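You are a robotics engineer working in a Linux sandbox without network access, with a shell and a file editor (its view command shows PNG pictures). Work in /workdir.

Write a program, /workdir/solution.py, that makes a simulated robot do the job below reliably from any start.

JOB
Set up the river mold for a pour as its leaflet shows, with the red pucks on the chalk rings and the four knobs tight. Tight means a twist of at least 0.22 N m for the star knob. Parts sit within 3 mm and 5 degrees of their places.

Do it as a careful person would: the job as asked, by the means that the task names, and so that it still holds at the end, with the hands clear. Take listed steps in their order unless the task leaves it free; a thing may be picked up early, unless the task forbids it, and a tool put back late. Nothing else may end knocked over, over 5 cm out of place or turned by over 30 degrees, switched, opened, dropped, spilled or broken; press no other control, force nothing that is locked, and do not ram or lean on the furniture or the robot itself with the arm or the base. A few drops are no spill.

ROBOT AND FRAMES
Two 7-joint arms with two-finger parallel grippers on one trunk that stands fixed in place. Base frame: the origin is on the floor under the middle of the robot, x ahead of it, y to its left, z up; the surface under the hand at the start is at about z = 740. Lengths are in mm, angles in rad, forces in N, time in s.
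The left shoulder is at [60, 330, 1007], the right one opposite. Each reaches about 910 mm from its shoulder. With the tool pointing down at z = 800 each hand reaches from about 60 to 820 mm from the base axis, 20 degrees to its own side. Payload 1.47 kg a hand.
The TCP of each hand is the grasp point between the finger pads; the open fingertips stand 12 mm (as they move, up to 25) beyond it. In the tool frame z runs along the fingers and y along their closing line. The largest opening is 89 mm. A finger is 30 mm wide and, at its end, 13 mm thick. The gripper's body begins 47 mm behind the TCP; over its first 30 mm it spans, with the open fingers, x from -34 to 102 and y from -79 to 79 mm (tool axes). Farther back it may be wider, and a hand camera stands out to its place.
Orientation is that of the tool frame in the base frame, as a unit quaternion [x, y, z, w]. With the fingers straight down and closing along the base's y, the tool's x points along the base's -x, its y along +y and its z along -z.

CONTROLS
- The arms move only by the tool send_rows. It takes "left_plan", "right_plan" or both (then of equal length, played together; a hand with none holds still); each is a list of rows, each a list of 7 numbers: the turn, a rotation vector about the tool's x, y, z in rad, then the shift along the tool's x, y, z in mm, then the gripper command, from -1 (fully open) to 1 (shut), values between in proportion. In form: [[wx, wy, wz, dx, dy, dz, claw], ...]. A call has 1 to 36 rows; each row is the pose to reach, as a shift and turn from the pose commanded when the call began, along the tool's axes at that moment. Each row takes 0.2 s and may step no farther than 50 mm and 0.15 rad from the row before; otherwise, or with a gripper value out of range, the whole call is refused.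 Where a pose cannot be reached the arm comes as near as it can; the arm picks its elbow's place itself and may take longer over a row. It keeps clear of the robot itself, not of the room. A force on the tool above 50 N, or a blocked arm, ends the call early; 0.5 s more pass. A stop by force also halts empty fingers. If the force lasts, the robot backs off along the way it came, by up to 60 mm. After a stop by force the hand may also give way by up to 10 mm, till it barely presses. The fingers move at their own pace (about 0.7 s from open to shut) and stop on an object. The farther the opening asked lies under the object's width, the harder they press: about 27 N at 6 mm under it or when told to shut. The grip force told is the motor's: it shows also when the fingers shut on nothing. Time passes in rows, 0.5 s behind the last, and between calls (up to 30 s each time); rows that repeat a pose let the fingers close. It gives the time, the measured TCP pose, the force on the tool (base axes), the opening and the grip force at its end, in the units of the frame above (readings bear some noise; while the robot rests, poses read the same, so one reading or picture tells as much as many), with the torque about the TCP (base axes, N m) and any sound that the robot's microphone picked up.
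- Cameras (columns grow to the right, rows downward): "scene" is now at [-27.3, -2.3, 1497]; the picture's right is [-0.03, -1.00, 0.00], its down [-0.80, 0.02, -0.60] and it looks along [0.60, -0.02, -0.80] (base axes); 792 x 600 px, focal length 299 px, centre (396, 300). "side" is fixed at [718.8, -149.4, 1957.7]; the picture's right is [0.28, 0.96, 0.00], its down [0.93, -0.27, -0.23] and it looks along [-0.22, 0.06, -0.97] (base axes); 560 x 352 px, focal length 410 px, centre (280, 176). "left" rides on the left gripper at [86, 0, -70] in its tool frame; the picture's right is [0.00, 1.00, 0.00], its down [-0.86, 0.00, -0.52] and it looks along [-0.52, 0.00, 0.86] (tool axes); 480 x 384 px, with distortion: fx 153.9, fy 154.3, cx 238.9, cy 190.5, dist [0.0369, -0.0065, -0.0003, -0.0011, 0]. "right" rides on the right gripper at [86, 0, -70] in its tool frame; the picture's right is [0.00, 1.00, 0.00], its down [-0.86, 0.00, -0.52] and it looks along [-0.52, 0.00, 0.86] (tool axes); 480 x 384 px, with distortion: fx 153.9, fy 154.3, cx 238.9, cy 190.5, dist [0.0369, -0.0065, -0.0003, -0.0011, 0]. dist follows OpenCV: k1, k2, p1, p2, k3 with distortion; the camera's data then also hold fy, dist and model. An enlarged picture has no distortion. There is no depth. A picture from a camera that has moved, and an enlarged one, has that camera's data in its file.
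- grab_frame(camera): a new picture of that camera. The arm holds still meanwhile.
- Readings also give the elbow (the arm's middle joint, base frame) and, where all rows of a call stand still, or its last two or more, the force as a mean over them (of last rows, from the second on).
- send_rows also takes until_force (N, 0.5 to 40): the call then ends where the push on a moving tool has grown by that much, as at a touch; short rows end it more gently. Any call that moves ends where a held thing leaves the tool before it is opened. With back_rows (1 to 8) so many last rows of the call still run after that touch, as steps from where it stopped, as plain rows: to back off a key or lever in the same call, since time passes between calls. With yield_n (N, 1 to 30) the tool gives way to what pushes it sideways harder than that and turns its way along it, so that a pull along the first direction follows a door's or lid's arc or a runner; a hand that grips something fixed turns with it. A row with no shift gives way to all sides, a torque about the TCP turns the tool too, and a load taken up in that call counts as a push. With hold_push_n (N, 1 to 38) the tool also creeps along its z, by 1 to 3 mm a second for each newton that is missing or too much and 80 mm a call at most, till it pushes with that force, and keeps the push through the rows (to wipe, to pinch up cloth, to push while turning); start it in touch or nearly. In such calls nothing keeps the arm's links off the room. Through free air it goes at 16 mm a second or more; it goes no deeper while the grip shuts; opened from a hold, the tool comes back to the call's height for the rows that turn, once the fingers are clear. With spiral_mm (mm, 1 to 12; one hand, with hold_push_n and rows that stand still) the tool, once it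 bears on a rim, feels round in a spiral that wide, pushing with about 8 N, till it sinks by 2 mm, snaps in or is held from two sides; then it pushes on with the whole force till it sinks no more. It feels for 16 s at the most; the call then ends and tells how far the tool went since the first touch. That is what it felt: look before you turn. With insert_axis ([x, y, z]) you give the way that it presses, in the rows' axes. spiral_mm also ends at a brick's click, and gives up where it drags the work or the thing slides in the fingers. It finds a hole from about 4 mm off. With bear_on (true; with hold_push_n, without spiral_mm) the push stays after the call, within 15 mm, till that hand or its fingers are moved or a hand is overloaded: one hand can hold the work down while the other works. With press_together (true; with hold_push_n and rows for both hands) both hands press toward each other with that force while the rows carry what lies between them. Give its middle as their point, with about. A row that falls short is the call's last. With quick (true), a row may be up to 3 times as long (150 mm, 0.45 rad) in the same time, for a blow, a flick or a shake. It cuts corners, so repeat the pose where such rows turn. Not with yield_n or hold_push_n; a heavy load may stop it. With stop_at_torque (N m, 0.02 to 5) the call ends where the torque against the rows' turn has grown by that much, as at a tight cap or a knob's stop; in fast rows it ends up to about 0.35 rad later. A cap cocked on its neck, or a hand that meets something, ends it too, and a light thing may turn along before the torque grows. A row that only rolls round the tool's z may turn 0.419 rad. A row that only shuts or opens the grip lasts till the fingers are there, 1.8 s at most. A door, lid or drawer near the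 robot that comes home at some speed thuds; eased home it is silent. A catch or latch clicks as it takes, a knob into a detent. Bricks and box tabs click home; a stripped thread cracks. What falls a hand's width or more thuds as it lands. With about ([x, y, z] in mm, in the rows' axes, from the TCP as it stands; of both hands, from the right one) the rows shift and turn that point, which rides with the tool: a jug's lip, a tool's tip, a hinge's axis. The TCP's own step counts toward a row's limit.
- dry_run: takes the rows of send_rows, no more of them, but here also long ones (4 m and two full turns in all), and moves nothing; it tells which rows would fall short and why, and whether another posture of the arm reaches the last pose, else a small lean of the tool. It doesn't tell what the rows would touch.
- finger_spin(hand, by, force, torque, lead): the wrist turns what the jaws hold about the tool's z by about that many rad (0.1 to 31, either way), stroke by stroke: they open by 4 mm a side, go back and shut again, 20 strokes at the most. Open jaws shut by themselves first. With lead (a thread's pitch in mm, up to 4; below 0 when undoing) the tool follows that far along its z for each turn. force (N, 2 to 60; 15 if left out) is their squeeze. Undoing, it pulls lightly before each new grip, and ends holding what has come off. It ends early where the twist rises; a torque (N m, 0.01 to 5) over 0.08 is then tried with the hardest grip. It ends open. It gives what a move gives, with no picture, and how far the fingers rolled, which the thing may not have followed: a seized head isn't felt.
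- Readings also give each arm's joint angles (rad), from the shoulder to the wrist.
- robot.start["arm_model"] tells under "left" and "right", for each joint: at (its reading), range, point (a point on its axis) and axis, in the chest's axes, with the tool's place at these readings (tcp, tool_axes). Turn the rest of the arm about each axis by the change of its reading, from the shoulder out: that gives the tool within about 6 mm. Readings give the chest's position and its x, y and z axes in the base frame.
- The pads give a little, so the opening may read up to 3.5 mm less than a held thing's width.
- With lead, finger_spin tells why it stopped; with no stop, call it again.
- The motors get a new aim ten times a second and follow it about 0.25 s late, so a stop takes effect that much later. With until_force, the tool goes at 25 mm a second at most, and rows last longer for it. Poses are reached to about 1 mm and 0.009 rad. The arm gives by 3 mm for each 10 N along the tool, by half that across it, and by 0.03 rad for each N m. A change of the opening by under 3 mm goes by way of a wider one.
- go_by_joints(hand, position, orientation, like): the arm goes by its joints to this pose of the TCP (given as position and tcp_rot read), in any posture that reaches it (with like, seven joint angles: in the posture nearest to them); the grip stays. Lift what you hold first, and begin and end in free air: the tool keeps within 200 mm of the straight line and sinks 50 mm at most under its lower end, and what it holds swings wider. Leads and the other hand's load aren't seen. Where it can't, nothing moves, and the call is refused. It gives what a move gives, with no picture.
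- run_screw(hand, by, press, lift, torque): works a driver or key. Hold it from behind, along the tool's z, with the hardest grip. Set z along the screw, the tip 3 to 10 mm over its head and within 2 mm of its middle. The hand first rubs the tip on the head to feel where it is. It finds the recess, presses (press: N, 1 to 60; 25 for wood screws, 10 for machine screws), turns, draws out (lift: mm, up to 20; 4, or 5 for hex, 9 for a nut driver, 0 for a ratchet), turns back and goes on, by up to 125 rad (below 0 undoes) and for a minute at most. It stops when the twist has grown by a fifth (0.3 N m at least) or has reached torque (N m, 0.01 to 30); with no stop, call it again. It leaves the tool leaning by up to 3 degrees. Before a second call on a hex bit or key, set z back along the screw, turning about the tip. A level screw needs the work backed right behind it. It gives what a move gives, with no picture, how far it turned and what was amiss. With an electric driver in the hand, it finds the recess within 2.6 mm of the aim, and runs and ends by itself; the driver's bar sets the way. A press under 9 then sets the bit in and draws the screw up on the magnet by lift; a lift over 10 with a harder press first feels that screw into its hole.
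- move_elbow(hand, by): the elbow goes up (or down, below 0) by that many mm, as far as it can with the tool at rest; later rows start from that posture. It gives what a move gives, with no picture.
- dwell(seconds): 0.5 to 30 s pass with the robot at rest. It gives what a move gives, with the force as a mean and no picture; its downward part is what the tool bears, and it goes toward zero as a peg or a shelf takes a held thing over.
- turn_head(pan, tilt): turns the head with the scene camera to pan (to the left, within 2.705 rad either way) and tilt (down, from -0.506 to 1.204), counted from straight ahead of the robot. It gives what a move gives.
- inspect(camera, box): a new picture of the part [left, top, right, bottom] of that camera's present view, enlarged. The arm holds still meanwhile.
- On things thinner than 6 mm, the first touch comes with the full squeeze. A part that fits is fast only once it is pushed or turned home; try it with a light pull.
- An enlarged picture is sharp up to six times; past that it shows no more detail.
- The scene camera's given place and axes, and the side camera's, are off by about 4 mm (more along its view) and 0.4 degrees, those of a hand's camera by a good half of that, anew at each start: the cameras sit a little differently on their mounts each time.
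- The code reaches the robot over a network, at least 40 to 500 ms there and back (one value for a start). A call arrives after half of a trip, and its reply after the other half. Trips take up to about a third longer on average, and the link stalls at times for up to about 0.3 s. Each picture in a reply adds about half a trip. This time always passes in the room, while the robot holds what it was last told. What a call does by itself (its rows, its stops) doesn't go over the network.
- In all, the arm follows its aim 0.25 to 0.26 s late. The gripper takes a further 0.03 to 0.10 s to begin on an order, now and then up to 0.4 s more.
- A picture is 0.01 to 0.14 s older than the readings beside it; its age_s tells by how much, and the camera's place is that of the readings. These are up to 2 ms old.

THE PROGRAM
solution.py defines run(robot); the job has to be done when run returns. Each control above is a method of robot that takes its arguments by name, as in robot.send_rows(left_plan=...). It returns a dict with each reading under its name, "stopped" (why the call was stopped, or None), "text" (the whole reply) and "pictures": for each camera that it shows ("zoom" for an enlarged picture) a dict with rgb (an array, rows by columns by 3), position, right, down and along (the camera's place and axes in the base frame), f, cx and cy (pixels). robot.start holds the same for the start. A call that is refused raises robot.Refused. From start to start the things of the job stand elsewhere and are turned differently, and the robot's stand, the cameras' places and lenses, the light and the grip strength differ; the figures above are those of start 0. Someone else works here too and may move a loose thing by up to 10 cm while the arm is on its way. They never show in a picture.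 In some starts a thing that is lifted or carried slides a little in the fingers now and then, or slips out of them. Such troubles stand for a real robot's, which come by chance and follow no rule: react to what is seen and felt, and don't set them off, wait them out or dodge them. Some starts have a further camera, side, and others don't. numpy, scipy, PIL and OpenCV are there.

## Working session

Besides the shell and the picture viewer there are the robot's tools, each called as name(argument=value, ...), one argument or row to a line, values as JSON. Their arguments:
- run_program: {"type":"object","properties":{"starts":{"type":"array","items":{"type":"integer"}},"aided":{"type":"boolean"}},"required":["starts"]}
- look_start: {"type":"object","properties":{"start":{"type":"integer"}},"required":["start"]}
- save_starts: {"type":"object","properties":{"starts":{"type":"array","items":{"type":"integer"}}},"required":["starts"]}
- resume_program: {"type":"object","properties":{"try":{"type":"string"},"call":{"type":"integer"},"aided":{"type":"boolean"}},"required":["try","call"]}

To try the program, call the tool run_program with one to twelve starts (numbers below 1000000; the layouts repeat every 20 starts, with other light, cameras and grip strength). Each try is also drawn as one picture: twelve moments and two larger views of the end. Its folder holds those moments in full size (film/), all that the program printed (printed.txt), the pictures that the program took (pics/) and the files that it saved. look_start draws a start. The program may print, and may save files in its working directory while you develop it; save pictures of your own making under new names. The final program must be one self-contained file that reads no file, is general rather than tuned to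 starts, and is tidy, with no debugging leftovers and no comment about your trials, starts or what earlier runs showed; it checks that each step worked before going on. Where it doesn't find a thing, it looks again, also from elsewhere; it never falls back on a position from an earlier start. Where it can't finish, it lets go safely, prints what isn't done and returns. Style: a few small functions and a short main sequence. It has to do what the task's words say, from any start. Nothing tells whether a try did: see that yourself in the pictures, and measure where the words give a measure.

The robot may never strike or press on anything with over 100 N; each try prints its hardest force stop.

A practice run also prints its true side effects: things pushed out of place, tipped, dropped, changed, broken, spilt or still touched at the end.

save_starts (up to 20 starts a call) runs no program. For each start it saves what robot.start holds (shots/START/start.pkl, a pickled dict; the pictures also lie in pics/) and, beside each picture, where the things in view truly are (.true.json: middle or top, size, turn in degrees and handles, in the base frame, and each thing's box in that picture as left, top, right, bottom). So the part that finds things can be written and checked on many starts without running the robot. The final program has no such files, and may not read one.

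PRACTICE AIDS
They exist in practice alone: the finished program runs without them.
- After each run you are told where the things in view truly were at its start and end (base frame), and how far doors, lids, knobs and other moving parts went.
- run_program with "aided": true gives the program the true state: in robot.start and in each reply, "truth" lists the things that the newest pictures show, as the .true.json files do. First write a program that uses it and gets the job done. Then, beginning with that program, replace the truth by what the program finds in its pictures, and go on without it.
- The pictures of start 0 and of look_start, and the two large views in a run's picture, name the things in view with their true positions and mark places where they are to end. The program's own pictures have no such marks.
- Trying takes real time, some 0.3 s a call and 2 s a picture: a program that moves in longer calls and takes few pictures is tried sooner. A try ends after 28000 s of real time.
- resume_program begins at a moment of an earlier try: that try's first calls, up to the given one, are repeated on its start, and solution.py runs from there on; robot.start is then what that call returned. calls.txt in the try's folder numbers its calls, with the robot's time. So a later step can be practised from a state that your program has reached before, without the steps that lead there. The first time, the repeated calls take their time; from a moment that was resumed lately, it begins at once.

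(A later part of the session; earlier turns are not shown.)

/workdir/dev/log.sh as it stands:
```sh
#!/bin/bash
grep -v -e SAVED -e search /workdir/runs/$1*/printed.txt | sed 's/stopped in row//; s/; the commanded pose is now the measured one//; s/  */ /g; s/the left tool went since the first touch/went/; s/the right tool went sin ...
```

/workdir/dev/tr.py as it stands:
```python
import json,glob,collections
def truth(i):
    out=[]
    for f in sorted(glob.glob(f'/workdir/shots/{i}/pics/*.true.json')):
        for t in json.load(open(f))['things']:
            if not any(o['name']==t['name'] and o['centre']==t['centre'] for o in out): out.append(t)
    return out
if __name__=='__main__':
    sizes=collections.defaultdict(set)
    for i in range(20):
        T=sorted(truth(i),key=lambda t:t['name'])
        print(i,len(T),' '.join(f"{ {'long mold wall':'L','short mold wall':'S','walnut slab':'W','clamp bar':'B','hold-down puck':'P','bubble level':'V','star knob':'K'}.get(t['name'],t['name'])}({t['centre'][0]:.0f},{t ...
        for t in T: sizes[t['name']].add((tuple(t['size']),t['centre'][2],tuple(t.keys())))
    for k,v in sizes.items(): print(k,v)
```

```bash
cd /workdir; cat src/e_1plan.py src/e_2handle.py src/f_main.py
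```

```text
# ---------------------------------------------------------------- choosing a move

GROOVE, POCKET, WALL_TOP, THREAD = 6.0, 5.5, 38.0, 7.0
SLAB_GAP = 17.5
LEANS = (0.0, 0.25, 0.5, 0.75, 0.9)


class Seat:
    """Where a part belongs. It is set down at the landing; the last entry mm of its way there are narrow."""

    def __init__(self, frame, entry=0.0, shift=(0, 0, 0)):
        self.frame, self.entry, self.landing = frame, entry, frame @ pose(shift)


def seats_for(bench, shape):
    mold, sides = bench.mold, (1, -1)
    if shape is LONG_WALL:
        return [Seat(mold @ flat(66 * s, 0, WALL_TOP, s * PI / 2), GROOVE) for s in sides]
    if shape is SHORT_WALL:
        return [Seat(mold @ flat(0, 136 * s, WALL_TOP), shape.height) for s in sides]
    if shape is SLAB:
        return [Seat(mold @ flat(36.4 * s, 0, 22, s * PI / 2), WALL_TOP, (0, SLAB_GAP, 0)) for s in sides]
    if shape is PUCK:
        slabs = [part.frame for part in bench.parts if part.shape is SLAB]
        return [Seat(slab @ flat(x, -8.3, 22), WALL_TOP - 22) for slab in slabs for x in (75, -75)]
    if shape is BAR:
        return [Seat(mold @ flat(0, 75 * s, 60), STUD.height - 44) for s in sides]
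    if shape is KNOB:
        return [Seat(mold @ flat(x, y, 80), STUD.height - 60 - THREAD, (0, 0, THREAD)) for x, y in STUDS]
    return [Seat(mold @ flat(-93, 0, shape.height - POCKET), POCKET - 1.5, (0, 0, 1.5))]


class Hold:
    """A way to grip a part: the tool's pose in the part's frame, and the part's width there."""

    def __init__(self, width, depth, x, y=0.0, yaw=0.0, lean=0.0, cost=0.0):
        self.width, self.depth, self.lean, self.cost = width, depth, lean, cost + 8 * lean
        tip = flat(x, y, -depth, yaw) @ pose((11 * math.sin(lean), 0, 15 * math.sin(lean)), (PI, 0, 0))
        self.tool = tip @ pose(turn=(0, lean, 0)) @ pose((0, 0, -tip_beyond(width)))


def holds_for(shape, lean=0.0):
    """Holds with a lean are for far parts, and for the level, so that the knuckles pass the knobs."""
    def depth(upright):
        return min(shape.height - 3, 28) if lean else upright

    if shape in (LONG_WALL, SHORT_WALL):
        return [Hold(12, depth(24), x, 0, yaw, lean, abs(x) / 12) for x in (0, 15, -15, 30, -30) for yaw in (0, PI)]
    if shape is SLAB:
        return [Hold(width, depth(deep), x, width / 2 - 23.4, yaw, lean, abs(x) / 30 + (17 - deep) / 3)
                for x, width in ((30, 46.7), (42, 46.5), (56, 46.4), (-36, 37), (-44, 35))
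                for yaw in (0, PI) for deep in (17, 12)]
    if shape is BAR:
        return [Hold(26, depth(12.5), x, 0, 0, lean, abs(x) / 12) for x in (0, 20, -20, 40, -40)]
    if shape is KNOB:
        return [Hold(35, depth(13), 0, 0, yaw, lean) for yaw in np.arange(6) * PI / 15]
    if shape is PUCK:
        return [Hold(26, depth(13), x, 0, 0, lean, abs(x) / 3) for x in (0, 4, -4)]
    return [Hold(26, 11, 0, 0, 0, lean or 0.42)]


def same_ways(shape, frame):
    """All the poses in which the shape looks as it does in this one."""
    return [frame @ flat(yaw=yaw) for yaw in np.arange(0, 2 * PI - 0.01, shape.period or PI / 18)]


class Stance:
    """An arm's hold on a part at one place, with the opening at which the fingers pass and what it costs."""

    def __init__(self, bench, arm, part, frame, hold, plays):
        self.arm, self.frame, self.hold, self.cost = arm, frame, hold, math.inf
        self.tool = frame @ hold.tool
        joints = arm.posture(raised(self.tool, 35), 9)
        if joints is None or abs(joints[6]) > PI - 0.4:
            return
        self.roll = joints[6]
        for play in plays:
            room = bench.clearance(carry_points(self.tool, hand_points(hold.width + 2 * play)), part)
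            cost = 4 * max(0, 5 - min(room, play)) ** 2 / 9 + max(0, 10 - room) / 10
            if room > 1 and cost < self.cost:
                self.cost, self.opening = cost, hold.width + 2 * play
        self.cost += 0.5 * (arm.posture(raised(self.tool, 60), 35) is None)


class Move:
    """Takes a part from one stance to another, which is at a seat or at a free spot on the way to one."""

    def __init__(self, part, pick, place, seat):
        self.part, self.pick, self.place, self.seat = part, pick, place, seat
        self.arm, self.hold, self.in_hand = pick.arm, pick.hold, None
        facing = place.tool[0, 0] if part.shape not in (LONG_WALL, SLAB) else 1
        self.cost = pick.cost + place.cost + self.hold.cost + 0.25 * abs(pick.roll - place.roll) + 0.7 * (1 - facing)

    @property
    def load(self):
        return self.part.corners(frame=inverse(self.hold.tool))


def stances(bench, arm, part, frame, hold, plays):
    """The few best stances with this hold on a part in this pose."""
    if norm(frame[:2, 3] - arm.shoulder[:2]) > 770 + 250 * hold.lean:
        return []
    found = [Stance(bench, arm, part, way, hold, plays) for way in same_ways(part.shape, frame)]
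    return [stance for stance in found if stance.cost < math.inf]


def moves_to(bench, parts, seats, leans=(0.0,)):
    """The moves, best first, that take one of the parts to one of the seats."""
    moves = []
    for arm, lean in itertools.product(bench.arms, leans):
        for hold in holds_for(parts[0].shape, lean):
            picks = [(part, pick) for part in parts for pick in stances(bench, arm, part, part.frame, hold, (7, 5, 3))]
            for seat in seats if picks else ():
                for place in stances(bench, arm, parts[0], seat.landing, hold, (2.6,)):
                    moves += [Move(part, pick, place, seat) for part, pick in picks]
    return sorted(moves, key=lambda move: move.cost)


def first_clear(bench, moves):
    """The first of the moves on whose way nothing meets the leaflet."""
    for move in moves:
        load = move.load
        if bench.way_is_clear(move.arm, bench.aloft(move.pick.tool, load), bench.aloft(move.place.tool, load), load):
            return move
    return None


def free_spots(bench, part):
    """Places in and around the mold where the part can stand for a while with room about it."""
    shape, spots = part.shape, []
    if shape in (LONG_WALL, SHORT_WALL):
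        spots += [(0, y, 0, yaw) for y in ((0,) if shape is LONG_WALL else (-50, 0, 50)) for yaw in (PI / 2, -PI / 2)]
    spots += [(x, y * side, -PLATE.height, yaw) for x in (-70, 0, 70) for y in (225, 290) for side in (1, -1)
              for yaw in ((0, PI / 2, PI) if shape.half[0] > 30 else (0,))]
    for x, y, z, yaw in spots:
        frame = bench.mold @ flat(x, y, z + shape.height, yaw)
        around = along_outline(rectangle(*shape.half + 8), 6)[0]
        if bench.clearance(carry_points(frame, np.c_[around, np.full(len(around), 12 - shape.height)]), part) > 10 \
                and bench.is_free(shape, frame, part):
            yield Seat(frame)


def relay(bench, part, seats):
    """A move that brings the part to a free spot from which one of the hands can take it to a seat."""
    home, useful = part.frame, []
    for spot in list(free_spots(bench, part)):
        part.frame = spot.frame
        onward = moves_to(bench, [part], seats)
        if onward:
            useful.append((onward[0].cost, spot))
    part.frame = home
    spots = [spot for _, spot in sorted(useful, key=lambda entry: entry[0])]
    for lean in LEANS:
        move = first_clear(bench, moves_to(bench, [part], spots, (lean,)))
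        if move:
            return move
    return None


def choose_move(bench, parts, seats):
    move = first_clear(bench, moves_to(bench, parts, seats))
    for part in parts:
        move = move or relay(bench, part, seats)
    if move is None:
        raise Trouble(f"no hand finds a way to bring a {parts[0].shape.name} to its place")
    return move


# ---------------------------------------------------------------- handling a part

def travel(bench, arm, target, load=()):
    """Takes the hand up and over to above the target, with the other hand out of the way."""
    bench.park(*[other for other in bench.arms if other is not arm])
    above = bench.aloft(target, load)
    if not bench.rise(arm, load):
        raise Trouble("the hand is held back")
    if not len(load) and not bench.way_is_clear(arm, arm.pose, above):
        bench.park(arm)
    if not arm.swing(above):
        raise Trouble("the hand was stopped on its way")


def sight(bench, arm, part, play):
    """Makes sure, with the hand camera, that the part still stands where it was seen."""
    picture = arm.look(part.corners(8 + 3 * play))
    frame, sureness = settle(part.shape, part.frame, [picture], bench.solids(part), play)
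    DBG.fit('sight', part.shape, frame, sureness, [picture], bench.solids(part))  #DBG
    DBG.say('sight', part.shape.name, round(sureness, 2), six(offset(part.frame, frame)), DBG.k)  #DBG
    if sureness < 0.45:
        raise Trouble(f"a {part.shape.name} is not where it was")
    part.frame = frame


def holding(move):
    return abs(move.arm.width - move.hold.width + 1) < 5


def pick_up(bench, move):
    arm, part, hold = move.arm, move.part, move.hold
    part.frame, part.seat = move.pick.frame, None
    travel(bench, arm, move.pick.tool)
    arm.open_to(move.pick.opening + 6)
    sight(bench, arm, part, 3.0)
    arm.move(raised(part.frame @ hold.tool, hold.depth + 8), until_force=5)
    arm.opening = move.pick.opening
    sight(bench, arm, part, 1.5)
    arm.open_to(move.pick.opening)
    arm.move(part.frame @ hold.tool, until_force=4)
    DBG.say('at grasp', six(offset(part.frame @ hold.tool, arm.pose)))  #DBG
    if arm.stopped and offset(arm.pose, part.frame @ hold.tool)[2] > 3:
        raise Trouble(f"the fingers did not get down to a {part.shape.name}")
    arm.open_to(0)
    DBG.say('width', arm.width)  #DBG
    move.in_hand = inverse(hold.tool)
    if not holding(move):
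        raise Trouble(f"the fingers missed a {part.shape.name}")
    arm.move(raised(arm.pose, 25), pace=8)


def measure(bench, arm, part, anchor, play):
    """Fits the part to pictures of the hand camera and the head; the anchor gives the guess of its pose."""
    shape, part.frame = part.shape, anchor()
    pictures = [arm.look(bench.plate.corners(8)), arm.look(part.corners(16))]
    bench.register(arm, pictures)
    pictures = [pictures[1], bench.head_view(part.corners(16))]
    size, fits = shape.half[0], []
    for play in (play, 5):
        spread = (play, play, play, 0.0007, play / size, 0.4 * play / size) if size > 30 else (
            play, play, play, 0.002, 0.002, 0.05 * play if shape.period else 0.001)
        fits.append(fit(shape, anchor(), spread, pictures, bench.solids(part)))
    part.frame, share = fits[int(fits[1][1] > fits[0][1] + 0.05)]
    DBG.fit('watch', part.shape, part.frame, share, pictures, bench.solids(part))  #DBG
    DBG.note = f'{fits[0][1]:.2f} {fits[1][1]:.2f} moved {six(offset(anchor(), part.frame))} {DBG.k}'  #DBG
    return share


def watch(bench, move, play=1.0):
    """Measures how the part sits in the fingers; gives the height of its highest point over its landing."""
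    arm, part = move.arm, move.part
    if not holding(move):
        raise Trouble(f"a {part.shape.name} has slipped from the fingers")
    measure(bench, arm, part, lambda: arm.pose @ move.in_hand, play)
    DBG.say('watch', DBG.note, 'off', six(offset(move.place.frame, part.frame)))  #DBG
    move.in_hand = inverse(arm.pose) @ part.frame
    return (part.corners()[:, 2] - part.corners(frame=move.place.frame)[:, 2]).max()


def steer(move, height, force=4):
    """Brings the held part to that height over its landing, or as far as it goes without a push."""
    return move.arm.move(raised(move.place.frame, height) @ inverse(move.in_hand), until_force=force)


def jiggle(move):
    """Bears lightly on the held part and moves it about its place, so that it finds its way in."""
    arm, frame, size = move.arm, move.part.frame, move.part.shape.half[0]
    level = raised(move.place.frame, frame[2, 3] - move.place.frame[2, 3])
    turns = np.arange(1, 31) / 30
    sway = 1.5 * np.sin(turns * PI) ** 0.5
    poses = [level @ flat(r * math.cos(a), r * math.sin(a), 0, min(r / size, 0.015) * math.sin(0.6 * a))
             for r, a in zip(sway, turns * 8 * PI)]
    arm.rows([offset(arm.pose, way @ inverse(move.in_hand)) for way in poses], hold_push_n=3.5,
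             insert_axis=(-arm.pose[2, :3]).tolist())


def set_down(bench, move):
    arm, entry = move.arm, move.seat.entry
    travel(bench, arm, move.place.tool, move.load)
    watch(bench, move, 2)
    for attempt in range(4):
        steer(move, entry + 6)
        watch(bench, move)
        for step in range(3):
            steer(move, -2)
            if watch(bench, move) < 2.6:
                return
            if step < 2:
                jiggle(move)
                watch(bench, move)
    raise Trouble(f"a {move.part.shape.name} does not go into its place")


def let_go(bench, move):
    arm, part = move.arm, move.part
    arm.open_to(move.place.opening)
    arm.move(raised(arm.pose, move.hold.depth + 12), pace=8)
    arm.move(raised(arm.pose, 25))


def check(bench, arm, part, goal):
    """Measures where the part has come to rest; gives how far that is from the goal."""
    guess = part.frame
    measure(bench, arm, part, lambda: guess, 1.5)
    DBG.say('check', DBG.note, 'off', six(offset(goal, part.frame)), 'at', part.frame[:3, 3])  #DBG
    return offset(goal, part.frame)


def slide_home(bench, move):
    """Draws a slab against its wall with the fingertips on its top."""
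    arm, part = move.arm, move.part
    arm.open_to(50)
    for attempt in range(3):
        yaw = min((PI / 2, -PI / 2), key=lambda turn: abs(wrap(yaw_of(part.frame) + turn - math.atan2(*(part.frame[:3, 3] - arm.shoulder)[1::-1]))))
        touch = pointing_down((15, -1, tip_beyond(50)), yaw)
        travel(bench, arm, part.frame @ touch)
        arm.move(raised(part.frame @ touch, 6), until_force=4)
        arm.move(raised(part.frame @ touch, -3), until_force=3)
        goal = move.seat.frame @ flat(y=-2.5) @ inverse(part.frame) @ arm.pose
        step = offset(arm.pose, goal) * (1, 1, 0, 0, 0, 1)
        arm.rows([np.zeros(6)] * 3 + [step * (i + 1) / 10 for i in range(10)], hold_push_n=6)
        part.frame = move.seat.frame
        arm.move(raised(arm.pose, 45), pace=10)
        if np.abs(check(bench, arm, part, move.seat.frame)[1]) < 1.2:
            return


def tighten(bench, move):
    arm = move.arm
    for attempt in range(6):
        arm.read(arm.robot.finger_spin(hand=arm.side, by=31, force=15, torque=0.32, lead=1.25))
        DBG.say('spin', arm.pose[:3, 3], arm.stopped)  #DBG
        if 'twist' in arm.text:
            break


# ---------------------------------------------------------------- the job

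def fill_seats(bench, shape):
    seats = bench.seats.setdefault(shape, seats_for(bench, shape))
    for attempt in range(len(seats) + 3):
        empty = [seat for seat in seats if not any(part.seat is seat for part in bench.parts)]
        if not empty:
            return
        DBG.save(bench, shape.name)  #DBG
        if not [part for part in bench.parts if part.shape is shape and part.seat is None]:
            DBG.say('LOST', shape.name)
            return
        move = choose_move(bench, [part for part in bench.parts if part.shape is shape and part.seat is None], empty)
        DBG.say('MOVE', shape.name, move.arm.side, move.part.frame[:2, 3], '->', move.place.frame[:3, 3], round(move.cost, 1))  #DBG
        try:
            pick_up(bench, move)
            set_down(bench, move)
            if shape is KNOB and move.seat in seats:
                pass
            let_go(bench, move)
            check(bench, move.arm, move.part, move.place.frame)
            if move.seat in seats:
                move.part.seat = move.seat
                if shape is SLAB:
                    slide_home(bench, move)
        except Trouble as trouble:
            DBG.say('TROUBLE', trouble)  #DBG
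            move.arm.open_to(move.pick.opening)
            DBG.say('hand at', move.arm.pose[:3, 3])  #DBG
            bench.survey([shape])
            r = bench.robot.grab_frame(camera='scene')  #DBG
            for t in r.get('truth', []):  #DBG
                if shape.name.split()[-1] in t['name']: DBG.say('   TRUTH', t['name'], t['centre'], t['yaw'], 'tilt', t['tilt'])  #DBG


def run(robot):
    bench = Bench(robot) if not RESUME else DBG.load(robot, RESUME)
    if not RESUME:
        bench.find_plate()
        bench.calibrate()
        bench.survey(list(KIT))
    for shape in list(KIT)[:STAGES]:
        try:
            fill_seats(bench, shape)
        except Trouble as t:
            DBG.say('GIVE UP', t)
    DBG.save(bench, 'end')  #DBG
    bench.park()
```

```bash
cd /workdir; ls runs; for s in 2 3 4 5; do echo == $s; dev/log.sh 013_start$s | grep -e MOVE -e TROUBLE -e "left the tool" -e TRUTH -e GIVE -e LOST -e "hand at" | cut -c1-150; done
```

```text
002_start0
003_start0
004_start0
005_start0
006_start15
006_start2
007_start0
008_start0
009_start0
010_start0
011_start1
012_start1
013_start2
013_start3
013_start4
013_start5
== 2
[56s #30] MOVE long wall left [713.69 167.4 ] -> [530.12 -29.69 797. ] 2.7
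[122s #60] MOVE long wall left [516.61 230.71] -> [398.12 -29.65 797. ] 2.8
[172s #97] MOVE short wall left [529.72 383.65] -> [464.15 106.33 797. ] 2.7
[211s #126] MOVE short wall left [622.16 471.33] -> [ 464.08 -165.67 797. ] 2.8
[262s #164] MOVE slab right [ 596.22 -325.2 ] -> [483.02 -29.67 781. ] 6.2
[343s #215] GIVE UP no hand finds a way to bring a slab to its place
[343s #215] MOVE puck left [515.02 467.09] -> [ 414.22 -233.03 784. ] 2.6
[393s #247] MOVE puck left [377.8 427.61] -> [508.87 45.79 803.01] 4.5
[435s #277] MOVE puck left [458.43 427.59] -> [ 508.95 -104.21 802.92] 4.5
[473s #307] MOVE puck right [488.83 152.29] -> [ 563.22 -215.71 784. ] 6.7
[519s #339] MOVE clamp bar right [ 423.36 -552.15] -> [ 464.1 -104.67 819. ] 2.7
[557s #369] MOVE clamp bar right [ 423.02 -421.11] -> [464.14 45.33 819. ] 2.8
[609s #407] MOVE knob left [634.71 91.17] -> [ 374.1 -104.65 846. ] 2.6
[654s #439] MOVE knob right [ 637.57 -132.36] -> [ 554.1 -104.69 846. ] 2.6
[696s #470] MOVE knob left [609.1 -15.37] -> [374.14 45.35 846. ] 2.6
[739s #501] MOVE knob right [331.05 -9.95] -> [534.17 195.31 760. ] 6.0
[786s #532] MOVE knob left [533.94 196.3 ] -> [554.14 45.31 846. ] 2.6
[830s #564] GIVE UP no hand finds a way to bring a level to its place
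== 3
[50s #31] MOVE long wall left [591.28 206.72] -> [398.63 -79.57 797. ] 2.8
[104s #61] MOVE long wall left [504.66 135.65] -> [530.63 -79.37 797. ] 3.0
[134s #90] MOVE short wall left [497.08 401.47] -> [ 464.84 -215.47 797. ] 2.7
[174s #129] MOVE short wall left [669.6 332.34] -> [464.43 56.53 797. ] 2.9
[184s #138] TROUBLE a short wall is not where it was
[185s #140] hand at [669.6 332.7 816.6]
[190s #143] TRUTH long mold wall [531.0, -80.0, 775.0] 90.0 tilt 0
[190s #143] TRUTH short mold wall [466.0, -216.0, 775.0] -90.0 tilt 0
[190s #143] TRUTH long mold wall [399.0, -80.0, 775.0] -90.0 tilt 0
[190s #143] TRUTH short mold wall [611.0, 384.0, 762.0] -131.0 tilt 0
[190s #143] MOVE short wall left [609.73 385.12] -> [464.43 56.53 797. ] 2.9
[222s #172] MOVE slab right [ 501.8 -416.98] -> [483.53 -79.44 781. ] 6.2
[273s #213] MOVE slab right [ 708.03 -334.71] -> [445.73 -79.5 781. ] 7.6
[332s #261] MOVE puck left [374.4 398.6] -> [ 509.68 -154.41 803.12] 4.5
[370s #293] MOVE puck left [439.8 304.78] -> [419.64 -4.22 803.22] 4.5
[403s #323] MOVE puck right [400.13 173.56] -> [ 419.94 -154.22 803.16] 4.5
[443s #355] MOVE puck left [594.1 93. ] -> [509.47 -4.41 802.98] 4.6
[478s #387] MOVE clamp bar right [ 511.89 -488.31] -> [ 464.74 -154.47 819. ] 2.7
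[511s #418] MOVE clamp bar right [ 476.15 -580.36] -> [464.52 -4.47 819. ] 2.9
[541s #448] MOVE knob right [ 488.13 -291.63] -> [374.52 -4.61 846. ] 2.6
[570s #477] MOVE knob left [640.55 37.95] -> [ 374.74 -154.61 846. ] 2.6
[604s #508] MOVE knob right [ 609.34 -166.77] -> [554.52 -4.34 846. ] 2.7
[638s #539] MOVE knob right [684.22 -25.76] -> [ 554.74 -154.34 846. ] 3.5
[664s #567] GIVE UP no hand finds a way to bring a level to its place
== 4
[50s #31] MOVE long wall left [564.17 221.9 ] -> [448.73 -30.4 797. ] 2.9
[91s #47] > left stopped (left hand): the held thing left the tool [-0.2, -0.3, 0.2] [0.07, -0.04, 0.02]
[91s #47] TROUBLE the hand was stopped on its way
[92s #48] hand at [564.5 220.5 908.4]
[95s #50] TRUTH long mold wall [559.0, 182.0, 762.0] -2.0 tilt 0
[95s #50] TRUTH short mold wall [552.0, 320.0, 762.0] -96.0 tilt 0
[95s #50] TRUTH long mold wall [563.0, 223.0, 762.0] -1.0 tilt 0
[95s #50] TRUTH short mold wall [680.0, 351.0, 762.0] -26.0 tilt 0
[95s #50] MOVE long wall left [563.12 222.38] -> [448.73 -30.4 797. ] 2.8
[130s #80] MOVE long wall left [558.74 181.84] -> [580.73 -30.2 797. ] 3.0
[170s #117] MOVE short wall left [679.02 350.22] -> [ 514.93 -166.3 797. ] 2.6
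[232s #179] MOVE short wall left [551.35 319.38] -> [514.53 105.7 797. ] 2.7
[272s #217] MOVE slab right [ 539.81 -333.97] -> [495.83 -30.33 781. ] 5.8
[322s #258] MOVE slab right [ 511.92 -240.2 ] -> [533.63 -30.27 781. ] 6.9
[381s #306] MOVE puck left [565.17 368.05] -> [ 470.34 -104.54 802.55] 4.4
[420s #338] MOVE puck left [513.48 399.59] -> [469.98 45.46 802.74] 4.5
[453s #368] MOVE puck left [388.18 336.41] -> [560.1 45.94 802.37] 4.5
[481s #397] MOVE puck left [370.62 162.13] -> [ 560.37 -104.06 802.43] 4.6
[511s #426] MOVE clamp bar right [ 678.19 -507.3 ] -> [ 514.84 -105.3 819. ] 2.6
[545s #457] MOVE clamp bar right [ 497.37 -410.72] -> [514.62 44.7 819. ] 2.8
[576s #487] MOVE knob right [ 685.9 -149.51] -> [ 604.84 -105.17 846. ] 2.6
[604s #516] MOVE knob right [ 703.76 -314.04] -> [424.62 44.57 846. ] 2.6
[630s #545] MOVE knob right [682.96 -20.85] -> [604.62 44.83 846. ] 3.1
[656s #573] MOVE knob left [719.61 79.84] -> [ 424.84 -105.43 846. ] 3.2
[691s #605] GIVE UP no hand finds a way to bring a level to its place
== 5
[50s #30] MOVE long wall left [471.35 157.29] -> [398.19 -80.04 797. ] 2.8
[83s #39] TROUBLE a long wall is not where it was
[84s #41] hand at [470.4 158.2 815.4]
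[89s #44] TRUTH long mold wall [507.0, 114.0, 762.0] 0.0 tilt 0
[89s #44] TRUTH short mold wall [475.0, 213.0, 762.0] -83.0 tilt 0
[89s #44] TRUTH long mold wall [514.0, 149.0, 762.0] 1.0 tilt 0
[89s #44] TRUTH short mold wall [680.0, 365.0, 762.0] -53.0 tilt 0
[89s #44] MOVE long wall left [513.34 148.4 ] -> [398.19 -80.04 797. ] 3.9
[133s #82] MOVE long wall left [506.47 114.04] -> [530.19 -79.93 797. ] 5.4
[173s #119] MOVE short wall left [679.12 364.48] -> [464.07 56.02 797. ] 2.6
[214s #159] MOVE short wall right [473.92 213.27] -> [ 464.31 -215.98 797. ] 2.7
[251s #191] MOVE slab right [ 516.22 -379.59] -> [445.29 -80. 781. ] 5.7
[295s #230] MOVE slab right [ 455.63 -284.9 ] -> [483.09 -79.97 781. ] 11.1
[352s #278] MOVE puck left [424.06 370.36] -> [419.4 -4.82 803. ] 4.5
[388s #309] MOVE puck left [355.09 352.18] -> [ 419.53 -154.82 802.84] 4.5
[419s #339] MOVE puck left [379.64 290.38] -> [ 509.66 -153.68 802.55] 4.5
[451s #369] MOVE puck left [591.31 232.32] -> [509.58 -3.68 802.55] 4.6
[478s #398] MOVE clamp bar right [ 544.42 -584.32] -> [ 464.26 -154.98 819. ] 2.6
[511s #429] MOVE clamp bar right [ 448.56 -455.93] -> [464.13 -4.98 819. ] 2.8
[541s #459] MOVE knob right [ 640.25 -300.38] -> [ 554.26 -154.91 846. ] 2.6
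[568s #488] MOVE knob left [608.76 -21.86] -> [374.13 -5.06 846. ] 2.8
[610s #527] MOVE knob right [625.12 -96.09] -> [554.13 -4.91 846. ] 2.8
[645s #558] MOVE knob right [ 626.67 -153.11] -> [ 374.26 -155.06 846. ] 3.8
[675s #586] GIVE UP no hand finds a way to bring a level to its place
```

```bash
cd /workdir; cat dev/plan.py; cat dev/m.py; cat dev/ed.py; cat src/x1.py; nproc; free -g
```

```text
import sys,time,pickle; sys.path.insert(0,'/workdir/dev')
from tr import truth
exec(open('/workdir/solution.py').read())
NM={'long mold wall':LONG_WALL,'short mold wall':SHORT_WALL,'walnut slab':SLAB,'clamp bar':BAR,'hold-down puck':PUCK,'bubble level':LEVEL,'star knob':KNOB}
def tpose(t):
    sh=NM[t['name']]; yaw=np.radians(t['yaw'])+(PI/2 if sh in(SHORT_WALL,BAR) else 0)
    return flat(t['centre'][0],t['centre'][1],TABLE+sh.height,yaw)
class R: pass
DBG.say=lambda *a:0
LF={0:(300,54),2:(322,-16),15:(310,-108),1:(280,60),3:(290,70),6:(272,10),7:(268,40),8:(310,-30),9:(304,26),10:(308,-20),11:(286,50),12:(264,102),13:(258,-70),14:(272,-70),16:(296,0),17:(310,-68)}
plates=pickle.load(open('/workdir/dev/plates.pkl','rb'))
def make(i):
    r=R(); r.start=pickle.load(open(f'/workdir/shots/{i}/start.pkl','rb')); r.start.setdefault('stopped',None); r.start['text']=''
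    b=Bench(r); b.plate=Part(PLATE,flat(*plates[i],758)); b.studs=[Part(shape, b.mold @ flat(x, y, shape.height)) for x, y in STUDS for shape in (STUD, NUT)]
    b.parts=[Part(NM[t['name']],tpose(t)) for t in truth(i)]
    b.leaflet=b.mold@flat(*LF.get(i,(285,0)),-18,-PI/2)
    return b
if __name__=='__main__':
  for i in map(int,sys.argv[1:]) if sys.argv[1:] else range(20):
    b=make(i); out=[]; t0=time.time()
    for shape in KIT:
        seats=seats_for(b,shape); out.append('|')
        while True:
            parts=[p for p in b.parts if p.shape is shape and p.seat is None]
            free=[s for s in seats if not any(p.seat is s for p in b.parts)]
            if not parts: break
            try: m=choose_move(b,parts,free)
            except Trouble as e:
                out.append(f'FAIL({shape.name} {parts[0].frame[:2,3]})'); parts[0].seat=free[0]; parts[0].frame=free[0].frame; continue
            m.part.frame=m.seat.frame
            if m.seat in seats: m.part.seat=m.seat
            out.append(f"{m.arm.side[0]}{'' if m.seat in seats else '*'}{f'^{m.hold.lean}' if m.hold.lean else ''}:{m.cost:.0f}")
    print(i,plates[i],' '.join(out),f'{time.time()-t0:.0f}s',flush=True)
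import sys,glob,cv2,numpy as np
d=glob.glob(f'/workdir/runs/{sys.argv[1]}*')[0]
fs=[]
for a in sys.argv[2:]:
    if '-' in a and a[0].isdigit(): lo,hi=map(int,a.split('-')); ks=range(lo,hi+1)
    elif a.isdigit(): ks=[int(a)]
    else: fs+=sorted(glob.glob(f'{d}/{a}')); continue
    for k in ks: fs+=glob.glob(f'{d}/d{k:03d}_*.jpg')
ims=[cv2.imread(f) for f in fs]; ims=[cv2.resize(i,(i.shape[1]*384//i.shape[0],384),interpolation=cv2.INTER_AREA) for i in ims]
rows=[[]];W=2000
for i in ims:
    if sum(x.shape[1] for x in rows[-1])+i.shape[1]>W and rows[-1]: rows.append([])
    rows[-1].append(i)
rows=[np.hstack(r) for r in rows]; W=max(r.shape[1] for r in rows)
cv2.imwrite('/workdir/dev/a.png',np.vstack([np.pad(r,((0,0),(0,W-r.shape[1]),(0,0))) for r in rows]))
def sub(name, *pairs):
    p='/workdir/src/'+name; s=open(p).read()
    for a,b in zip(pairs[::2],pairs[1::2]):
        assert s.count(a)==1,(name,a,s.count(a))
        s=s.replace(a,b)
    open(p,'w').write(s)
def block(name, start, end, new):
    p='/workdir/src/'+name; s=open(p).read()
    i=s.index(start); j=s.index(end,i+1) if end else len(s)
    open(p,'w').write(s[:i]+new+s[j:])
def run(robot):
    b = Bench(robot); b.find_plate(); b.calibrate(); b.survey(list(KIT))
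    arm = b.arms[0]
    arm.swing(pointing_down(b.mold[:3,3]+(0,0,150), PI/2*-1))
    arm.move(pointing_down(b.mold[:3,3]+(0,0,110), PI/2*-1))
    rng=np.random.default_rng(0)
    def meas():
        ps=[arm.look(b.plate.corners(10))]; p0=arm.pose; b.register(arm,ps); return p0
    meas(); ref=arm.pose
    for mode in range(3):
      for i in range(10):
        before=arm.pose
        d=np.r_[rng.normal(size=2)*.8,0,0,0,rng.normal()*.003] if mode<2 else np.zeros(6)
        if mode==0: arm.rows([d])
        else: arm.rows([d*.5+[0,0,-8,0,0,0],d+[0,0,-8,0,0,0],d+[0,0,-4,0,0,0],d])
        rd=arm.pose; p0=meas()
        DBG.say(mode,'asked',six(d),'err',six(offset(before,arm.pose)-d),'camread',six(offset(arm.pose,p0)),'tcpread',six(offset(arm.pose,rd)))
      p=b.head_view(b.plate.corners(25)); f,q=fit(PLATE,b.mold,(1,1,1,.003,.003,.003),[p],b.solids(b.plate)); DBG.say('head',six(offset(b.mold,f)),q)
2
               total        used        free      shared  buff/cache   available
Mem:               3           0           3           0           0           3
Swap:              0           0           0
```

```bash
cd /workdir; sed -i 's/flat(\*plates\[i\],758)/flat(*plates[i],759)/; s/285,0)),-18,/285,0)),-19,/' dev/plan.py; python3 dev/plan.py 2 3 4; dev/log.sh 012_start1 | tail -32 | cut -c1-170
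```

```text
2 (465, -30) | l:3 l:3 | l:3 l:3 | r:6 l*^0.25:14 r:6 | l:4 l:4 l:4 l:11 | r:3 r:3 | r:3 l:3 r:9 | FAIL(level [586. 178.]) 11s
3 (465, -80) | l:3 l:3 | l:3 l:3 | r:6 r:7 | r:4 l:4 l:4 l:4 | r:3 r:3 | l:3 r:3 r:3 | FAIL(level [567. 271.]) 9s
4 (515, -30) | l:3 l:3 | l:3 l:3 | r:6 r:7 | l:4 l:4 l:4 r:4 | r:3 r:3 | r:3 r:3 l:3 | FAIL(level [425. 412.]) 9s
[1201s #328] spin [604.6 -54.3 851.5] None
[1234s #329] > left fingers rolled: 3.211 | strokes: 4 | stopped: the twist at the wrist rose to the torque asked for [-0.4, 0.7, 0.4] [-0.01, 0.03, -0.02]
[1234s #329] spin [604.8 -55.3 852.3] the twist at the wrist rose to the torque asked for
[1237s #332] check 0.28 off [ 0.2 -0.4 -12.4 0. 4.4 -2. ] at [604.41 -55.49 838.11] 114
[1237s #332] MOVE knob left [685.45 -3.86] -> [604.15 94.92 850.5 ] 3.1
[1241s #337] sight knob 0.71 [ 0.5 -0.2 0. 0. 0. -5.5] 115
[1246s #339] sight knob 0.68 [-0.3 -1.1 0. 0. 0. -6.4] 116
[1248s #342] at grasp [-2. 1.5 0.2 -0.3 4. 3.6]
[1250s #343] width 35.0
[1256s #347] watch 0.69 moved [ 1.7 0.8 -1.6 -0.1 -13.9 -1. ] off [ 1.6 0.9 30.9 -2. -11.6 0. ] 118
[1258s #351] watch 0.67 moved [ 0.3 0. 0.3 -0.1 -2.6 -2.8] off [ 0.4 -1.2 10.3 -0.7 -6.1 -3.1] 120
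[1260s #355] watch 0.69 moved [-0.1 -0. -0. -0. 2.2 2.7] off [-0.2 0.9 1.8 -1.6 2.4 -0.4] 122
[1262s #359] watch 0.67 moved [-0.3 0. -0.4 -0.1 4.1 -1.6] off [ 0.7 -0.3 -2.4 0.4 8.7 -1.4] 124
[1268s #363] > left went: [-0.4, 0.1, -0.1] | 2 (left hand): sank [-0.4, 0.7, 0.5] [-0.01, 0.02, 0.02]
[1268s #363] watch 0.66 moved [-0.2 -0.1 0. -0. -1.9 22.9] off [ -0.4 -0.4 -5.4 0.1 -10.8 19.6] 126
[1331s #367] > left fingers rolled: 19.373 | strokes: 7 [0.1, -0.1, -0.3] [0.02, 0.03, -0.02]
[1331s #367] spin [604. 95.2 855.1] None
[1393s #368] > left fingers rolled: 15.708 | strokes: 6 [-0.3, -0.2, 0.5] [0.01, 0.0, -0.01]
[1393s #368] spin [604.5 95.9 853.1] None
[1426s #369] > left fingers rolled: 3.211 | strokes: 4 | stopped: the twist at the wrist rose to the torque asked for [0.4, 0.5, 0.0] [-0.02, 0.01, 0.0]
[1426s #369] spin [604.5 95.8 853.6] the twist at the wrist rose to the torque asked for
[1430s #372] check 0.28 off [ -0. -0.6 -12.4 -0.1 -13.9 -146.5] at [604.11 94.35 838.1 ] 128
[1430s #372] MOVE level left [590.53 451.39] -> [421.17 19.86 770.5 ] 9.2
[1434s #377] sight level 0.81 [ 3. -1.5 0. 0. 0. -0. ] 129
[1439s #379] sight level 0.91 [-0.6 0.6 0. 0. 0. 0. ] 130
[1442s #382] at grasp [ 2.2 0.7 -1.3 0.2 4.4 -1.5]
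[1443s #383] width 25.7
[1449s #387] watch 0.87 moved [ -0.8 -0.7 -0.9 -0.1 -13. -15.4] off [ -1.7 -0.4 106.9 0. -12.9 -16. ] 132
[1455s #391] watch 0.91 moved [ -0.2 0. -0.3 -0.1 -21.7 -12.3] off [ 1.5 1.1 9. 0.5 -21.1 -15.4] 134
[1456s #395] watch 0.95 moved [-0.1 0. -0.1 -0.2 0.9 -1.1] off [ 0.2 0.6 4.9 2.1 -2. 2.5] 136
[1458s #399] watch 0.98 moved [ -0.2 0. -0.4 -0. 7.5 -13.3] off [ 0.3 -0.3 -0.8 -4.7 10.5 -7.8] 138
[1463s #405] check 0.97 off [ 0.2 -0.4 -0.9 -5. -27.9 -3.2] at [421.39 19.48 769.62] 140
```

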